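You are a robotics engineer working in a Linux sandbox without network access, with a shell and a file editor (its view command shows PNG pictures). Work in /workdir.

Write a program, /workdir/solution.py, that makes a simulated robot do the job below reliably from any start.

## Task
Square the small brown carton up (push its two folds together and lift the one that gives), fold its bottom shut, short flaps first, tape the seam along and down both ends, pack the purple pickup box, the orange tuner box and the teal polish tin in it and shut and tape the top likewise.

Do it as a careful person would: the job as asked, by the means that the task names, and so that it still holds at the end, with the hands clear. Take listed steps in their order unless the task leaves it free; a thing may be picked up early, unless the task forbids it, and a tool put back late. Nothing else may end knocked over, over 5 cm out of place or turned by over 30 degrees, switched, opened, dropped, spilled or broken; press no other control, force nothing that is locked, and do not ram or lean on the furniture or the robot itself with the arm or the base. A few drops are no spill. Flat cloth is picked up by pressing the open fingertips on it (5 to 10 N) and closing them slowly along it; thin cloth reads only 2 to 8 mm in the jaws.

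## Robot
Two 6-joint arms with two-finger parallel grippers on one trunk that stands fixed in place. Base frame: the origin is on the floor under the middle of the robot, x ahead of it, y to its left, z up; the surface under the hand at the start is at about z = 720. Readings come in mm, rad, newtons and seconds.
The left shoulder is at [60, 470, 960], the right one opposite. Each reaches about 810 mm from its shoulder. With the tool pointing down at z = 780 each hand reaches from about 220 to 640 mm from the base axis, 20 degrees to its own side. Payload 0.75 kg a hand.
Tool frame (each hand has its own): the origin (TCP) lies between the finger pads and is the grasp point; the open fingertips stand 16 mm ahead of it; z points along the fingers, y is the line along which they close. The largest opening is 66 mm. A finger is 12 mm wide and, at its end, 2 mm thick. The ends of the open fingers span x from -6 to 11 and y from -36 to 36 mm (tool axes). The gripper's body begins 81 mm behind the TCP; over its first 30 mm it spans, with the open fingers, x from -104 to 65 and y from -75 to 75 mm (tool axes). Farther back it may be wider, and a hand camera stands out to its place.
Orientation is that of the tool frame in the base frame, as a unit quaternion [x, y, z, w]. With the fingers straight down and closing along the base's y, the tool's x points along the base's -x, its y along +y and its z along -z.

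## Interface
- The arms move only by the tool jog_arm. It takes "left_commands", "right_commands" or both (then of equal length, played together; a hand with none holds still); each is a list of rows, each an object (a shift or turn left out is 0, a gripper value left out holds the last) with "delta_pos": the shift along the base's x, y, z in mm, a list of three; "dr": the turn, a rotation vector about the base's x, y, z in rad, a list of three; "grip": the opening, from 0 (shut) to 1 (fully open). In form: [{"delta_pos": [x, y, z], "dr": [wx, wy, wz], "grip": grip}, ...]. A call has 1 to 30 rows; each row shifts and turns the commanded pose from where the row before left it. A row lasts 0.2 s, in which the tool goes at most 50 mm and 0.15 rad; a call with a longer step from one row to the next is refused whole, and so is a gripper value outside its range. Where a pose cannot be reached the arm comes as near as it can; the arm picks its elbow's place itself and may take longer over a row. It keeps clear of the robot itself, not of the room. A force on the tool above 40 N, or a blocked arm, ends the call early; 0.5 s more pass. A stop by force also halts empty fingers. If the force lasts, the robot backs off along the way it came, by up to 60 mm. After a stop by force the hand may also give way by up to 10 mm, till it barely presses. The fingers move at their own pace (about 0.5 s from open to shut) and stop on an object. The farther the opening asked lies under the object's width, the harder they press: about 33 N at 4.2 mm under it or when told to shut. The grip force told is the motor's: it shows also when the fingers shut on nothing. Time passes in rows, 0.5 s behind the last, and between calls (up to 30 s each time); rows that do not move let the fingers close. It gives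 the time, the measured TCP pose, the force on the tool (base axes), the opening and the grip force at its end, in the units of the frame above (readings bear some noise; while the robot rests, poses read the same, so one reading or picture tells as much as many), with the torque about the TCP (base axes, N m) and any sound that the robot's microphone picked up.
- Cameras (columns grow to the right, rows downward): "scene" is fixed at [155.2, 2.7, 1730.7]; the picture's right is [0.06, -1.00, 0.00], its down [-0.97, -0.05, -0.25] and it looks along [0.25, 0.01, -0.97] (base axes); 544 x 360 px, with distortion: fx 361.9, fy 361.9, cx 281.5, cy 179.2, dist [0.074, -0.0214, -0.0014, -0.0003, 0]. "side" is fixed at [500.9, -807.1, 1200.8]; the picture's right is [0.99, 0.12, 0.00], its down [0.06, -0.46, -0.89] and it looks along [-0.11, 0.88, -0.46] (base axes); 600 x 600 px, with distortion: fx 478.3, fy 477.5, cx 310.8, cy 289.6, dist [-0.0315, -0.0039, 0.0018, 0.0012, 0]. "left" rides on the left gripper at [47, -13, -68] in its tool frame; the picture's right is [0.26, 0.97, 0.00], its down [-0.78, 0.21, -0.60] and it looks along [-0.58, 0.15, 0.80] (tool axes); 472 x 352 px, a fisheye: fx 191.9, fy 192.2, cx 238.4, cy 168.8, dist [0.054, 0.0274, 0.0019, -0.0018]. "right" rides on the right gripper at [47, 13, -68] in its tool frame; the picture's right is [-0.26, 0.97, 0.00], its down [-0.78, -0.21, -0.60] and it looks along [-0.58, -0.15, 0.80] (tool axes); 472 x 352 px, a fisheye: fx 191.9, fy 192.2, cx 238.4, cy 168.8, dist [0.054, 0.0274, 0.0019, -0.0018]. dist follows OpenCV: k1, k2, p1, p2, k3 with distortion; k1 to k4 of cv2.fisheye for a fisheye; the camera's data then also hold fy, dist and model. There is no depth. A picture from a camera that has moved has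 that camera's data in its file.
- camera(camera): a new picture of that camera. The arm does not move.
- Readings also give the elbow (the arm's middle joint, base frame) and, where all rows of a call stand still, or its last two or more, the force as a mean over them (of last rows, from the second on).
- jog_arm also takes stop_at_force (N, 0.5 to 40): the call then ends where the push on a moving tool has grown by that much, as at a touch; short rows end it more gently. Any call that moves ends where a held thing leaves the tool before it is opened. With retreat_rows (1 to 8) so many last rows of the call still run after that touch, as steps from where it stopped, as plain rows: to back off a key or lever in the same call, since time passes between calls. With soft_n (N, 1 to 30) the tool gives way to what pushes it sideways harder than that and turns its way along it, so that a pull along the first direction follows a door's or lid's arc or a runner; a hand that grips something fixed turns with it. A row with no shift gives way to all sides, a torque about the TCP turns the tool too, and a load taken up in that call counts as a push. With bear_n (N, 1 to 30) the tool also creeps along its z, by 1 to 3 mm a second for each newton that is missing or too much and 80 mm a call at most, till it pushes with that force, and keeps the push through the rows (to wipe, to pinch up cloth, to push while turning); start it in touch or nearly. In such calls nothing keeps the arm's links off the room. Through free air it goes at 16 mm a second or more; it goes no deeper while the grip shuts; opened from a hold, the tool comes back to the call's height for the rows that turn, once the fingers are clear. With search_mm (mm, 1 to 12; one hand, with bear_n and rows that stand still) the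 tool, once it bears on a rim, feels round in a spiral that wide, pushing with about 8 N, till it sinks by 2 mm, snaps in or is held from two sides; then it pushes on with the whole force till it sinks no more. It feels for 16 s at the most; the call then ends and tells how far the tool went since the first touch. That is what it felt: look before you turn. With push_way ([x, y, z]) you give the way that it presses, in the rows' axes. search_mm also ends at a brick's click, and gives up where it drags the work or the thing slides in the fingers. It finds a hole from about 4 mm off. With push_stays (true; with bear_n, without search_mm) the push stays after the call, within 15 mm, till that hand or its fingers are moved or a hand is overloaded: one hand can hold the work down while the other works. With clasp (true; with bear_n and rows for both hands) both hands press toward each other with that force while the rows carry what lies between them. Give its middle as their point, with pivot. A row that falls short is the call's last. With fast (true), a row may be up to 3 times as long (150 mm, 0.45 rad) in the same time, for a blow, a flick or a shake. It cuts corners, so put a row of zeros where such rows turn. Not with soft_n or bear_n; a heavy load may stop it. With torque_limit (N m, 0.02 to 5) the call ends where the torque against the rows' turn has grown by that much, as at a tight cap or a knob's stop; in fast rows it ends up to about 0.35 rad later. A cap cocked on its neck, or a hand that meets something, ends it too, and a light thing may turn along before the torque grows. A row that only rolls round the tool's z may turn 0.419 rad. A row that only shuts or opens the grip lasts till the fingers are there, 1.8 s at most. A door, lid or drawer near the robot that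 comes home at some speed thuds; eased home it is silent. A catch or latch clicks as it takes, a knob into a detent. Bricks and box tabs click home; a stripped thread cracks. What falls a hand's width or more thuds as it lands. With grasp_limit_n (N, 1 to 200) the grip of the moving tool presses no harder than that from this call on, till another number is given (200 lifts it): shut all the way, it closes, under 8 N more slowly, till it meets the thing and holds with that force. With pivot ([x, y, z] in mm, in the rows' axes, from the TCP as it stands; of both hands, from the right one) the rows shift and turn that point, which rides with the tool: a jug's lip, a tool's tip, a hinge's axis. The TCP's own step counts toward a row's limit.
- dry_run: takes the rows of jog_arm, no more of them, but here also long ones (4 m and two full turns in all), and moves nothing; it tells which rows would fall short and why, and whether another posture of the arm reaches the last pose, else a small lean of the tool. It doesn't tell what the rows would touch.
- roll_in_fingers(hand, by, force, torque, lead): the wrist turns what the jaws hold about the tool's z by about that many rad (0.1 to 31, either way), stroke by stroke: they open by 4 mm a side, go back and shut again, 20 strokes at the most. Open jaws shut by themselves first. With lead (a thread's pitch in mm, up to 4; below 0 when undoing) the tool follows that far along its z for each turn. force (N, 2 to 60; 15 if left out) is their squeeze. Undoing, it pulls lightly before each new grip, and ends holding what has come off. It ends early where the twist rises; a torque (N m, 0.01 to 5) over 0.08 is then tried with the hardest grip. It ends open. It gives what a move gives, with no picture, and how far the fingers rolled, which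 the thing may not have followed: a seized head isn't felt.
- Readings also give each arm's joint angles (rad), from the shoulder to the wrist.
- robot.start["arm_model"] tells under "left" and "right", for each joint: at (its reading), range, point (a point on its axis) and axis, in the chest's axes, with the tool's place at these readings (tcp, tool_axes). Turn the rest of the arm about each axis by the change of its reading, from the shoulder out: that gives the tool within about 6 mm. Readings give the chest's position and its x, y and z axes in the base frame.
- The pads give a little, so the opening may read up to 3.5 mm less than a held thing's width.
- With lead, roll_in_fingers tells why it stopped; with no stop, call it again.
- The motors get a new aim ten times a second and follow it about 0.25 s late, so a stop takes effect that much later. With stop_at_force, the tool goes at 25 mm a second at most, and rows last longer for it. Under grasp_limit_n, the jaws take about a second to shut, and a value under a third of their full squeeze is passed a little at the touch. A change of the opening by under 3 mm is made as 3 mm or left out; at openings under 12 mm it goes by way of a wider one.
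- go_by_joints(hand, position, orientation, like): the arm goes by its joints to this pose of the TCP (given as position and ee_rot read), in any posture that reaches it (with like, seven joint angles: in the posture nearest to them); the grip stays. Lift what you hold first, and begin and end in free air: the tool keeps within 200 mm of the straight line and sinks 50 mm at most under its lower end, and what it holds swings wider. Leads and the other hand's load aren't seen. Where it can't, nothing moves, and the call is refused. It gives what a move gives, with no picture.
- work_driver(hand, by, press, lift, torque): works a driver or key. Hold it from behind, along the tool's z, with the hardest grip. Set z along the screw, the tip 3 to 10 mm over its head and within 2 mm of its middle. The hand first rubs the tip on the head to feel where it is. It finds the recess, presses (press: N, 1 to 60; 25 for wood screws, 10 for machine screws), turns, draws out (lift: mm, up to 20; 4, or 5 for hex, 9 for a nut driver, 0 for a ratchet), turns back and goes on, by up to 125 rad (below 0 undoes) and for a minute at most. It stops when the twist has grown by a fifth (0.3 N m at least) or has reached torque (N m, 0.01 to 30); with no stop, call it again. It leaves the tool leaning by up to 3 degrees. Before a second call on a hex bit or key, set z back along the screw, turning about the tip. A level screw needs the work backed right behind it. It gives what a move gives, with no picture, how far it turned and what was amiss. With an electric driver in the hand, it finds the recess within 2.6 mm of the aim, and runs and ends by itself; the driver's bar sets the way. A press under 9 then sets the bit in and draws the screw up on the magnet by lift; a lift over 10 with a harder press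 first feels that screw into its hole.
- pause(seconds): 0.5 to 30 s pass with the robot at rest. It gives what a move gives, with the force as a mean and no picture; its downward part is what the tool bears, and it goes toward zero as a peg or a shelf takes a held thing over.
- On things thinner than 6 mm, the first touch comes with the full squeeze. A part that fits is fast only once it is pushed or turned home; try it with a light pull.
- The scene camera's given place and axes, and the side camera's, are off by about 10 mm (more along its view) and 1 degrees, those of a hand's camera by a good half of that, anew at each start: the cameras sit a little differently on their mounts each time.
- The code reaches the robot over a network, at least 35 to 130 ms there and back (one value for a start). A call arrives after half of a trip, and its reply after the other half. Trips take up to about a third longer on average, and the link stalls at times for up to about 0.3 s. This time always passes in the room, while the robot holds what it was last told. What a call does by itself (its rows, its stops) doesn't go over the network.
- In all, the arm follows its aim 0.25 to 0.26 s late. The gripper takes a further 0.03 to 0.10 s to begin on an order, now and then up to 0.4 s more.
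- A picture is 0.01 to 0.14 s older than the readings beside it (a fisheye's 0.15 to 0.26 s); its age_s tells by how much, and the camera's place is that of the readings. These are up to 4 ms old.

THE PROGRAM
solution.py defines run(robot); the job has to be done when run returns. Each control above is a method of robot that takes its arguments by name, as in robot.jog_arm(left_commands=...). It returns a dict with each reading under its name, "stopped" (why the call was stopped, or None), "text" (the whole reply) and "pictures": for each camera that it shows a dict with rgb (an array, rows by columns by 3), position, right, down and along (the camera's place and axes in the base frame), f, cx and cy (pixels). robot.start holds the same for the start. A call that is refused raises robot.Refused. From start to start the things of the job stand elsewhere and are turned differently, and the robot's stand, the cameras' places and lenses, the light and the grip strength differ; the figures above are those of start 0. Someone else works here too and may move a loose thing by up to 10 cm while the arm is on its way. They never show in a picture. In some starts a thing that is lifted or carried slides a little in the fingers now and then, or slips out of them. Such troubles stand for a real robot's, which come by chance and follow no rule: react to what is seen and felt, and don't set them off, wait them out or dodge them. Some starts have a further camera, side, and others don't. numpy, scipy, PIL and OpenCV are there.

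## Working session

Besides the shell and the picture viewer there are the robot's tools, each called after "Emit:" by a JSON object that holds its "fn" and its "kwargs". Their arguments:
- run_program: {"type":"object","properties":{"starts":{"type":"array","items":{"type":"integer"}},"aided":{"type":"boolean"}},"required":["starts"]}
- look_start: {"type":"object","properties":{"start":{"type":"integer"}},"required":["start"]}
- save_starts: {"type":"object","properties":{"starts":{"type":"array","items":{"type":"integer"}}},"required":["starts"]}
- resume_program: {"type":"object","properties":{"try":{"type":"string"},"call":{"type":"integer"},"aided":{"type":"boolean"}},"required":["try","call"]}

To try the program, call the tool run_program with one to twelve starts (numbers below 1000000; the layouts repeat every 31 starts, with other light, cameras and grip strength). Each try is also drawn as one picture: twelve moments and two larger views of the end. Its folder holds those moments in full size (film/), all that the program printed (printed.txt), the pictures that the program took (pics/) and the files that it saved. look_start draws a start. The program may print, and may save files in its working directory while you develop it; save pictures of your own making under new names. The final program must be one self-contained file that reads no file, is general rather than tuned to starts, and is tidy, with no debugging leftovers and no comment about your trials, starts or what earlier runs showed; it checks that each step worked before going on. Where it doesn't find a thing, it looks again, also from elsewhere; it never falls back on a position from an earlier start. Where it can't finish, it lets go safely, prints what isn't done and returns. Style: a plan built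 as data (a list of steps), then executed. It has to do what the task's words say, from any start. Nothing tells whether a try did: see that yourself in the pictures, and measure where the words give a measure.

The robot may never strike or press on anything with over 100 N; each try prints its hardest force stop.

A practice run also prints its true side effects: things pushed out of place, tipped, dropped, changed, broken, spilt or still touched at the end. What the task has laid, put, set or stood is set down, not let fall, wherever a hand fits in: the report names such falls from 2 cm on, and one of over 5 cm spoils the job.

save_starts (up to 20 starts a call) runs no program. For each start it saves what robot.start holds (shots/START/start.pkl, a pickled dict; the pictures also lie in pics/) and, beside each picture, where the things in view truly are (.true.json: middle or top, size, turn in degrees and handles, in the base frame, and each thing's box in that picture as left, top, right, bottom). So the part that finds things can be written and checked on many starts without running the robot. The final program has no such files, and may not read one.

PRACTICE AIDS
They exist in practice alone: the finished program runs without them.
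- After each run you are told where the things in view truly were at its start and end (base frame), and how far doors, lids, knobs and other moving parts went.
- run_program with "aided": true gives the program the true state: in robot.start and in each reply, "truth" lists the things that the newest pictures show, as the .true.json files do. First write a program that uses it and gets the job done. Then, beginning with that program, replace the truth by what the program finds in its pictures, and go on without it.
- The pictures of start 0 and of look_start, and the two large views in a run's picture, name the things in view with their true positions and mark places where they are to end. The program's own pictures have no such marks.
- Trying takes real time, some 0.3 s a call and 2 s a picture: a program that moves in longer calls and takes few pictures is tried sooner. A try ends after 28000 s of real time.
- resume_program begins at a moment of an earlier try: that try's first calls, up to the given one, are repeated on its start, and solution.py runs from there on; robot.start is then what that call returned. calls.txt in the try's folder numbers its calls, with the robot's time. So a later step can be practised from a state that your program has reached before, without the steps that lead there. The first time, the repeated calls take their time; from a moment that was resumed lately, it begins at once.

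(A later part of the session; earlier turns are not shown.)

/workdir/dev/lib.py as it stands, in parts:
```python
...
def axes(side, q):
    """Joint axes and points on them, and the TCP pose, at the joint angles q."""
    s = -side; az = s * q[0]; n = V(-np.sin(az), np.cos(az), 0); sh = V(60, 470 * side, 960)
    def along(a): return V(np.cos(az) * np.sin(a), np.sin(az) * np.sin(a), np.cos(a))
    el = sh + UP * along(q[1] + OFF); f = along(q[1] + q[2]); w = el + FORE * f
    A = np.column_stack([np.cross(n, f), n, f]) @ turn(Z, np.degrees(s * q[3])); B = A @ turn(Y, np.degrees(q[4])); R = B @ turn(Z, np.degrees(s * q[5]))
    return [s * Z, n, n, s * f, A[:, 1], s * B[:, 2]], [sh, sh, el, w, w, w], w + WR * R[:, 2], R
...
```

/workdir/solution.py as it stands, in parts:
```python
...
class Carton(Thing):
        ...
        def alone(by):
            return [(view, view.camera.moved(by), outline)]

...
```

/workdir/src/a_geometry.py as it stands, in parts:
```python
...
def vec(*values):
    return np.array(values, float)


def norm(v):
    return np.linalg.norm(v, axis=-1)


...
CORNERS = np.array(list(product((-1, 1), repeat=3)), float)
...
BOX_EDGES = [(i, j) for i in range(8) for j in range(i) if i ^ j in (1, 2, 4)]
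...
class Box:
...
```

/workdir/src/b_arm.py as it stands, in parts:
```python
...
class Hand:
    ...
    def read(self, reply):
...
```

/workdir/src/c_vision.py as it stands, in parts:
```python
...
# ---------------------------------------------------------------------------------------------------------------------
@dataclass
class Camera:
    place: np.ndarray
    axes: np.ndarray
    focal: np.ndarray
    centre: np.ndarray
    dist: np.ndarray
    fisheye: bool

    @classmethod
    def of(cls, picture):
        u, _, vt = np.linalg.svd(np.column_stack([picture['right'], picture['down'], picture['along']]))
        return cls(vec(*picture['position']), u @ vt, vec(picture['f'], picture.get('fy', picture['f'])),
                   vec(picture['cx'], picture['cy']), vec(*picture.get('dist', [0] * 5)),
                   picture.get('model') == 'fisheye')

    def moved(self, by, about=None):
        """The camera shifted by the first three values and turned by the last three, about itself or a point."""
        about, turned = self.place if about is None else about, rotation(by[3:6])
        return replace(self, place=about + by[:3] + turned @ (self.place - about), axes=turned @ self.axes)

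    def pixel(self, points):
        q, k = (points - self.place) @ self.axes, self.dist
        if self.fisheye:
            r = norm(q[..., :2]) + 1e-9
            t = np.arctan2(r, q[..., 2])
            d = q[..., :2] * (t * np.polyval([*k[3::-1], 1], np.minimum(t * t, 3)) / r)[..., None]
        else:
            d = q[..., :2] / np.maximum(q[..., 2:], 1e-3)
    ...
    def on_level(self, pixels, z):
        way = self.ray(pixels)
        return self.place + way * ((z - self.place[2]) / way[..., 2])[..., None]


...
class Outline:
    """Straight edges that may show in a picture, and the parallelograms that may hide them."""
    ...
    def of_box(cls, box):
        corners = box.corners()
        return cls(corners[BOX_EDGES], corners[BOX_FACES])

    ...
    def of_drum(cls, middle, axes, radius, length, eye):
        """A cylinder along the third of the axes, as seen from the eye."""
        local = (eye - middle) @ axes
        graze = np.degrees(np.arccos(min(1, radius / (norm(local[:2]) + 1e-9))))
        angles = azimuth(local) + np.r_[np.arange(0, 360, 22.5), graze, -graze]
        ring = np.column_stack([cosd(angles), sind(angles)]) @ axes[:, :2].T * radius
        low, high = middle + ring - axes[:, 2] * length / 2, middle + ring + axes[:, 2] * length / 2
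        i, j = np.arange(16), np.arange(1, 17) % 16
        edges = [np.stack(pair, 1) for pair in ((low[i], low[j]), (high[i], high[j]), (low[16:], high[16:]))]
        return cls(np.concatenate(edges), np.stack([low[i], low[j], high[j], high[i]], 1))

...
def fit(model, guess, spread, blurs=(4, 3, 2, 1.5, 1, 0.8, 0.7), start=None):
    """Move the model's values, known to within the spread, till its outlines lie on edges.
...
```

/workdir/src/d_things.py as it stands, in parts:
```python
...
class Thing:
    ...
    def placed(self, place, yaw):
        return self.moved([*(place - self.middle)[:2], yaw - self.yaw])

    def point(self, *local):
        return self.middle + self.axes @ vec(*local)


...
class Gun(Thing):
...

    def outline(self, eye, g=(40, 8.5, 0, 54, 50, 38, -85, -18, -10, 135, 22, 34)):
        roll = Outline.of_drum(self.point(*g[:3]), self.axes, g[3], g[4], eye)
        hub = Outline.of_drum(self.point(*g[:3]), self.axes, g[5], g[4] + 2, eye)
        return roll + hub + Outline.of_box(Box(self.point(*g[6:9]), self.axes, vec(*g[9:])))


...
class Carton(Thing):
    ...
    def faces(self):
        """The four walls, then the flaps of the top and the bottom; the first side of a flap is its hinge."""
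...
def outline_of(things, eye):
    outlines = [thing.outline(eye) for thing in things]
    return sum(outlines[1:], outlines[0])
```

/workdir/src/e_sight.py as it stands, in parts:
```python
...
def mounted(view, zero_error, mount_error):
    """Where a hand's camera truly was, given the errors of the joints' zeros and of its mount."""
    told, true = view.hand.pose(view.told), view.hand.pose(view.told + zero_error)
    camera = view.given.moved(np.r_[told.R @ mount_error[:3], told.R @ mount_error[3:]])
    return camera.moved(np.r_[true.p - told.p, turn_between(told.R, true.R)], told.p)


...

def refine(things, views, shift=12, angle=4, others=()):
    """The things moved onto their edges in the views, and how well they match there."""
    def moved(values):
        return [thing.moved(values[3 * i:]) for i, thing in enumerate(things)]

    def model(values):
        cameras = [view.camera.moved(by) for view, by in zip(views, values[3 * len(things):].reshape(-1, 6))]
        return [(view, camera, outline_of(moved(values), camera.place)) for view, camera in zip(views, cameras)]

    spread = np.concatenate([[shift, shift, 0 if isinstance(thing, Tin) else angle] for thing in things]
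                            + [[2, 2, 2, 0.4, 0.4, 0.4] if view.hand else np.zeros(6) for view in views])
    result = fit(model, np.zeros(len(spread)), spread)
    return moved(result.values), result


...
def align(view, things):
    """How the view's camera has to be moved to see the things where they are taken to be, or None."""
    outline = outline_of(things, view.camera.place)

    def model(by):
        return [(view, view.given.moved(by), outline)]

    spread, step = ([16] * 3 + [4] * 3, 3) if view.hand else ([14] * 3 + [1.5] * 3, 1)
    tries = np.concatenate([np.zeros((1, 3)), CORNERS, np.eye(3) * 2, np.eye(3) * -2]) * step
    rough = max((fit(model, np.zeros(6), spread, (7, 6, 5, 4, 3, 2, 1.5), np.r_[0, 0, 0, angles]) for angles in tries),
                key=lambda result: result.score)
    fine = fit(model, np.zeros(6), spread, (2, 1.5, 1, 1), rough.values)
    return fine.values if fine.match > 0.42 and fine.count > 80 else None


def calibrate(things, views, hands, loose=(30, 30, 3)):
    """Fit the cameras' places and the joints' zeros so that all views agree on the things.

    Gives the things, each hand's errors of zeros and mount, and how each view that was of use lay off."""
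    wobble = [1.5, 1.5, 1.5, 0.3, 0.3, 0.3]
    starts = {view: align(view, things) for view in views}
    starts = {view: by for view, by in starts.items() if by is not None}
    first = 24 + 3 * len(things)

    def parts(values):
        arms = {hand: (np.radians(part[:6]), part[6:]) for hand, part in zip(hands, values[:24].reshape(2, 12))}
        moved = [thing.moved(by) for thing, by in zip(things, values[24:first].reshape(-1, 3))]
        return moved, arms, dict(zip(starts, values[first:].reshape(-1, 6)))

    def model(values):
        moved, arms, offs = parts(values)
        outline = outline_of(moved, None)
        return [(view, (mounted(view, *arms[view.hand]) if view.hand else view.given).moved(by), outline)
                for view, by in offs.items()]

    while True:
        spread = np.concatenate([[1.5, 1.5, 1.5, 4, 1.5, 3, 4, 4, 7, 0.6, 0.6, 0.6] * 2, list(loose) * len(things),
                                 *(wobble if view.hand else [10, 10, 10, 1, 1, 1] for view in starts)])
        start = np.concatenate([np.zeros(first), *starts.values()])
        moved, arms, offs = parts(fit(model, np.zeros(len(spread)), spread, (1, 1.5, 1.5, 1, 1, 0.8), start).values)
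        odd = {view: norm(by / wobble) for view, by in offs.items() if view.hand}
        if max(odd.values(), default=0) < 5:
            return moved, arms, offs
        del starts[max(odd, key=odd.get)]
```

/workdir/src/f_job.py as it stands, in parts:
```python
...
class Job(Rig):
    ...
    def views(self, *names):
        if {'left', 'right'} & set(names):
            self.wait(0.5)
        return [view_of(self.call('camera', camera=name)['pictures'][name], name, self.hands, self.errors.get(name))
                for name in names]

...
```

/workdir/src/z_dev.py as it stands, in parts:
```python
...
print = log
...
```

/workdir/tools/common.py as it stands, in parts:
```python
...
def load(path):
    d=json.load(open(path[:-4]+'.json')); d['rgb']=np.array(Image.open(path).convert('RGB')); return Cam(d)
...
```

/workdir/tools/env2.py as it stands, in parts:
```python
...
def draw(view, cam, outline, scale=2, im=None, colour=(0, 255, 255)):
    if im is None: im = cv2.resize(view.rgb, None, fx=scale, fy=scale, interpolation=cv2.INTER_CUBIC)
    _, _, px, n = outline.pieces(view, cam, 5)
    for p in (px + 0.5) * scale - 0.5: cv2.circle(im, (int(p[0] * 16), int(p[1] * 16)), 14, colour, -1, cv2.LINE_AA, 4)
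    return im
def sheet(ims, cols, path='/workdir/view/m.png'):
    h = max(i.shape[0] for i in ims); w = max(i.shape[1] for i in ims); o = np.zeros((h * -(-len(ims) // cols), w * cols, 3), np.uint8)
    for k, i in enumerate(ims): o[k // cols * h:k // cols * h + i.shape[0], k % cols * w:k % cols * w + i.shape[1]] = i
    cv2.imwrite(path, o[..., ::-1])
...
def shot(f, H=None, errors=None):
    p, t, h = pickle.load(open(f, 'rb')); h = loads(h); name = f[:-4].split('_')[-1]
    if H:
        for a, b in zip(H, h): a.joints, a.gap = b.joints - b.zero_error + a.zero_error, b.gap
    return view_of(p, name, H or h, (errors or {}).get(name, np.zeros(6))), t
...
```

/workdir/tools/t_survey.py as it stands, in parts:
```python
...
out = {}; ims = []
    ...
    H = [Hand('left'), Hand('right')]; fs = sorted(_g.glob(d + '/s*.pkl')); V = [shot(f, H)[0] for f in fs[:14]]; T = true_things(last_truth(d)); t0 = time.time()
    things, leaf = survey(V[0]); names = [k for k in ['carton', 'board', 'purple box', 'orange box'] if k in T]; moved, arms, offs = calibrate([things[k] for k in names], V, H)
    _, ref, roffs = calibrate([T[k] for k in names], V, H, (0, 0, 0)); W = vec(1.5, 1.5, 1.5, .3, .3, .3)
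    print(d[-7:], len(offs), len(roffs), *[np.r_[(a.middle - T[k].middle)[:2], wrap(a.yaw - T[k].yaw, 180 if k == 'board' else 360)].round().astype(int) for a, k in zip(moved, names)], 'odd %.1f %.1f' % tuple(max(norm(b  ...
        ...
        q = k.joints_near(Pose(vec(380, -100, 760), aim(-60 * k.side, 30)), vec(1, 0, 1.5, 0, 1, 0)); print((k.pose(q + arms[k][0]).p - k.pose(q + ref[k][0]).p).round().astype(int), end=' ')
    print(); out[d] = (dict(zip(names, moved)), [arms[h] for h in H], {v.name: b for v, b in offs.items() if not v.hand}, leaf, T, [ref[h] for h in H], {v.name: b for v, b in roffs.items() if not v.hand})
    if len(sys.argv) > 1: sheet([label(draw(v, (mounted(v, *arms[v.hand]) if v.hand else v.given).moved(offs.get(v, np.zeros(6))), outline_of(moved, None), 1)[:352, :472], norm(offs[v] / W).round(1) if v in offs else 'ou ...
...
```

View /workdir/view/m.png

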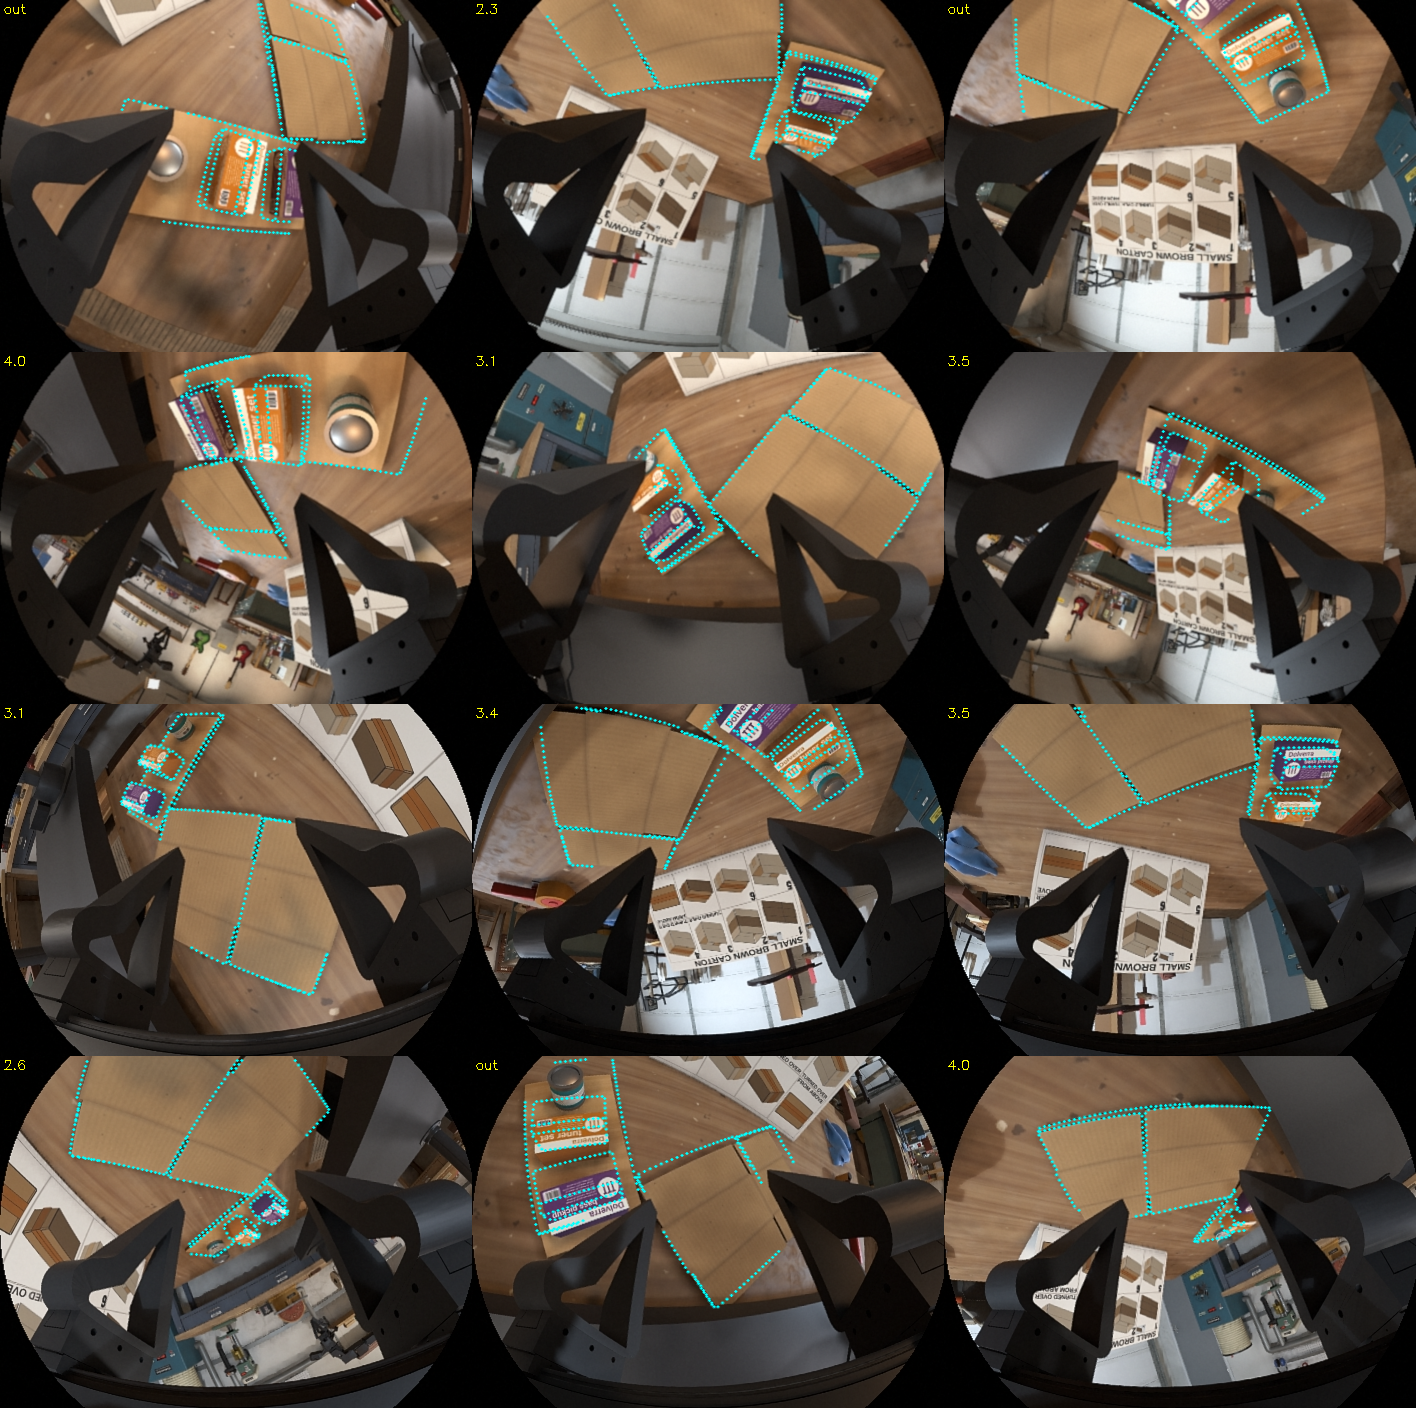

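```bash
cd /workdir; python3 - <<'E'
s=open('src/e_sight.py').read()
a=s.index('def calibrate(')
s=s[:a]+'''def bundle(things, starts, hands, blurs, loose=(30, 30, 3)):
    """Fit the things, the cameras and the joints' zeros together, from how each view is taken to lie off.

    Sets the hands' errors and the views' cameras; a view that fits ill with the rest is left out."""
    wobble, first = [1.5, 1.5, 1.5, 0.3, 0.3, 0.3], 24 + 3 * len(things)

    def parts(values):
        arms = {hand: (np.radians(part[:6]), part[6:]) for hand, part in zip(hands, values[:24].reshape(2, 12))}
        moved = [thing.moved(by) for thing, by in zip(things, values[24:first].reshape(-1, 3))]
        return moved, arms, dict(zip(starts, values[first:].reshape(-1, 6)))

    def model(values):
        moved, arms, offs = parts(values)
        outline = outline_of(moved, None)
        return [(view, (mounted(view, *arms[view.hand]) if view.hand else view.given).moved(by), outline)
                for view, by in offs.items()]

    while True:
        spread = np.concatenate([[1.5, 1.5, 1.5, 4, 1.5, 3, 4, 4, 7, 0.6, 0.6, 0.6] * 2, list(loose) * len(things),
                                 *(wobble if view.hand else [10, 10, 10, 1, 1, 1] for view in starts)])
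        start = np.concatenate([*(np.r_[np.degrees(hand.zero_error), hand.mount_error] for hand in hands),
                                np.zeros(3 * len(things)), *starts.values()])
        moved, arms, offs = parts(fit(model, np.zeros(len(spread)), spread, blurs, start).values)
        odd = {view: norm(by / wobble) for view, by in offs.items() if view.hand}
        if max(odd.values(), default=0) < 4.5:
            break
        del starts[max(odd, key=odd.get)]
    for hand in hands:
        hand.zero_error, hand.mount_error = arms[hand]
    return moved, offs


def calibrate(things, views, hands, loose=(30, 30, 3)):
    """Make all views agree, first on the first thing alone. Gives the things and how each view of use lay off."""
    starts = {view: align(view, things[:1]) for view in views}
    (lead,), offs = bundle(things[:1], {v: by for v, by in starts.items() if by is not None}, hands, (1, 1.5, 1.5, 1, 1), loose)
    before = views[0].camera
    for view in views:
        view.camera = mounted(view, view.hand.zero_error, view.hand.mount_error) if view.hand else view.given
        view.camera = view.camera.moved(offs.get(view, np.zeros(6)))
    others = [thing.placed(views[0].camera.on_level(before.pixel(thing.middle), thing.middle[2]), thing.yaw) for thing in things[1:]]
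    if loose[0]:
        others, _ = refine(others, views, blurs=(6, 5, 4, 3, 2, 1.5))
    else:
        others = things[1:]
    starts = {view: offs.get(view, np.zeros(6)) for view in views if view.hand or view in offs}
    return bundle([lead, *others], starts, hands, (3, 2, 1.5, 1, 1, 0.8), loose)
'''
s=s.replace("def refine(things, views, shift=12, angle=4, others=()):","def refine(things, views, shift=12, angle=4, blurs=(4, 3, 2, 1.5, 1, 0.8, 0.7)):").replace("result = fit(model, np.zeros(len(spread)), spread)","result = fit(model, np.zeros(len(spread)), spread, blurs)")
s=s.replace("fine.count > 80","fine.count > 50")
open('src/e_sight.py','w').write(s)
s=open('tools/t_survey.py').read()
s=s.replace("moved, arms, offs = calibrate([things[k] for k in names], V, H)","moved, offs = calibrate([things[k] for k in names], V, H); arms = {h: (h.zero_error, h.mount_error) for h in H}; t1 = time.time() - t0\n    for h in H: h.zero_error, h.mount_error = np.zeros(6), np.zeros(6)")
s=s.replace("_, ref, roffs = calibrate([T[k] for k in names], V, H, (0, 0, 0));","_, roffs = calibrate([T[k] for k in names], V, H, (0, 0, 0)); ref = {h: (h.zero_error, h.mount_error) for h in H};").replace("print(); out","print('%.0fs' % t1); out")
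open('tools/t_survey.py','w').write(s)
E
python3 tools/t_survey.py
```

```text
_start0 14 14 [0 1 0] [ 1  2 -1] [ 2  3 -1] [2 2 0] odd 2.5 3.0 tcp [ 2  1 -1] [0 0 1] 10s
_start1 14 14 [2 1 0] [3 1 0] [3 1 0] [3 1 0] odd 1.8 1.9 tcp [3 1 0] [2 1 0] 11s
start12 14 14 [-4  2 -1] [0 3 0] [-2  3  0] [0 3 0] odd 2.7 2.4 tcp [-1  1 -1] [-2  2 -1] 12s
start17 14 14 [10  3 -1] [12  2 -1] [12  2 -1] [11  2 -1] odd 1.9 2.6 tcp [10  2  2] [ 8  3 -1] 12s
_start2 14 14 [6 6 0] [9 5 0] [11  6  0] [9 5 0] odd 1.8 2.9 tcp [10  5 -1] [4 4 1] 9s
start24 14 14 [0 7 0] [-3  7  1] [-4  7  1] [-3  7  1] odd 2.3 2.7 tcp [1 5 1] [-2  6  0] 10s
start27 14 14 [7 9 0] [ 4 11  1] [ 5 11  1] [ 4 11  1] odd 1.9 3.9 tcp [10  8 -1] [3 8 1] 9s
_start3 14 14 [-2  3  0] [-2  3  0] [-2  3  0] [-3  3  1] odd 2.3 2.1 tcp [-1  2  0] [-2  3  0] 9s
start30 14 14 [-3  0  0] [1 0 0] [1 0 0] [1 0 0] odd 1.2 1.4 tcp [ 0  0 -2] [-1 -1  0] 9s
_start5 14 14 [3 7 0] [0 6 0] [0 7 0] [-1  7  0] odd 1.8 2.7 tcp [ 5  6 -1] [0 7 0] 10s
_start7 14 14 [1 4 0] [0 3 0] [1 4 0] [0 4 0] odd 1.4 2.1 tcp [3 3 0] [0 3 0] 10s
```

```bash
cd /workdir
cat > tools/t_gun.py <<'E'
exec(open('/workdir/tools/env2.py').read())
S = pickle.load(open('/workdir/view/surveys.pkl', 'rb')); V = []
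for d, (_, _, _, _, T, ref, errs) in S.items():
    fs = sorted(_g.glob(d + '/s*.pkl'))
    for f in fs[:2]: V.append((shot(f, None, errs)[0], T['gun']))
g0 = vec(40, 8.5, 0, 54, 50, 38, -85, -18, -10, 135, 22, 34)
def model(x):
    return [(v, v.camera, G.moved(x[12 + 3 * (i // 2):]).outline(v.camera.place, x[:12])) for i, (v, G) in enumerate(V)]
r = fit(model, np.r_[g0, np.zeros(33)], np.r_[[6] * 12, [1, 1, 0.5] * 11], (5, 4, 3, 3, 2, 2, 1.5, 1, 1)); print(r.values[:12], r.match, r.doubt[:12])
ims = []
for (v, cam, O), (_, G) in zip(model(r.values), V):
    if v.name == 'side' and len(ims) < 4:
        c = (cam.pixel(G.middle) * 2).astype(int); ims.append(np.pad(draw(v, cam, O, 2), ((400, 400), (400, 400), (0, 0)))[c[1] + 400 - 200:c[1] + 400 + 170, c[0] + 400 - 350:c[0] + 400 + 350])
sheet(ims, 2)
E
python3 tools/t_gun.py
```

```text
[ 36.6  10.6  -1.4  54.   47.   36.6 -85.6 -19.8 -11.5 130.8  12.   39.8] 0.6129084646686128 [0.3 0.3 0.2 0.1 0.2 0.1 0.3 0.4 0.2 0.3 0.2 0.3]
```

View /workdir/view/m.png

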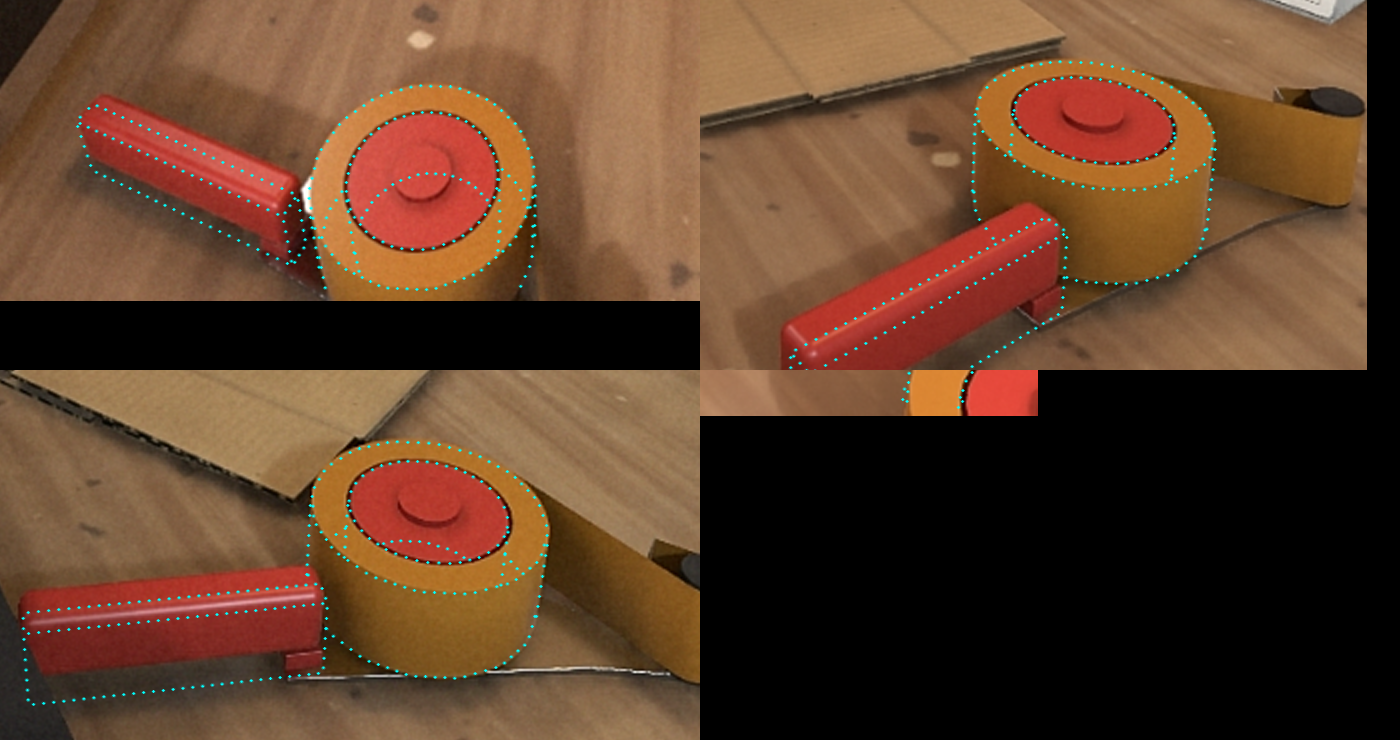

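```bash
cd /workdir; python3 - <<'E'
s=open('src/d_things.py').read()
a=s.index('    def outline(self, eye, g='); b=s.index('@dataclass\nclass Carton')
s=s[:a]+'''    def outline(self, eye, g=(36.6, 10.6, -1.4, 54, 47, 36.6, -88, -18, 0, 130, 22, 32, 142.5, -51.5, 0, 11, 50)):
        roll = Outline.of_drum(self.point(*g[:3]), self.axes, g[3], g[4], eye)
        hub = Outline.of_drum(self.point(g[0], g[1], g[2] + g[4] / 2), self.axes, g[5], 0, eye)
        roller = Outline.of_drum(self.point(*g[12:15]), self.axes, g[15], g[16], eye)
        handle = Box(self.point(*g[6:9]), self.axes, vec(*g[9:12]))
        return roll + Outline(hub.edges[:16], hub.faces[:0]) + roller + Outline.of_rounded(handle, eye)


'''+s[b:]
open('src/d_things.py','w').write(s)
s=open('src/c_vision.py').read()
s=s.replace('''    @classmethod
    def of_faces(''','''    @classmethod
    def of_rounded(cls, box, eye):
        """A box with rounded edges, which shows only its silhouette; the other edges shrink to nothing."""
        outline, local = cls.of_box(box), (eye - box.middle) @ box.axes
        for k, (i, j) in enumerate(BOX_EDGES):
            facing = (local * CORNERS[i] > box.size / 2)[CORNERS[i] == CORNERS[j]]
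            if facing.sum() != 1:
                outline.edges[k, 1] = outline.edges[k, 0]
        return outline

    @classmethod
    def of_faces(''')
s=s.replace("        return cls(np.concatenate(edges), np.stack([low[i], low[j], high[j], high[i]], 1))","        caps = [ring[[0, 4, 8, 12]] + middle + axes[:, 2] * length * end for end in (-0.5, 0.5)]\n        return cls(np.concatenate(edges), np.concatenate([np.stack([low[i], low[j], high[j], high[i]], 1), caps]))")
open('src/c_vision.py','w').write(s)
s=open('tools/t_gun.py').read()
s=s.replace("g0 = vec(40, 8.5, 0, 54, 50, 38, -85, -18, -10, 135, 22, 34)","g0 = vec(36.6, 10.6, -1.4, 54, 47, 36.6, -88, -18, 0, 130, 22, 32, 142.5, -51.5, 0, 11, 50)").replace("12 + 3","17 + 3").replace(":12]",":17]").replace("[6] * 12","[4] * 17").replace("(5, 4, 3, 3, 2,","(3, 3, 2,").replace("len(ims) < 4","len(ims) < 4 and cam.pixel(G.middle)[1] < 560")
open('tools/t_gun.py','w').write(s)
E
python3 tools/t_gun.py
```

```text
[ 36.4  10.4  -0.9  53.9  47.3  36.6 -85.9 -16.3  -1.6 127.   17.9  30.1 140.6 -48.7  -1.2  11.9  49.1] 0.7977266801146469 [0.3 0.3 0.2 0.1 0.2 0.1 0.3 0.4 0.2 0.3 0.4 0.4 0.4 0.4 0.3 0.1 0.3]
```

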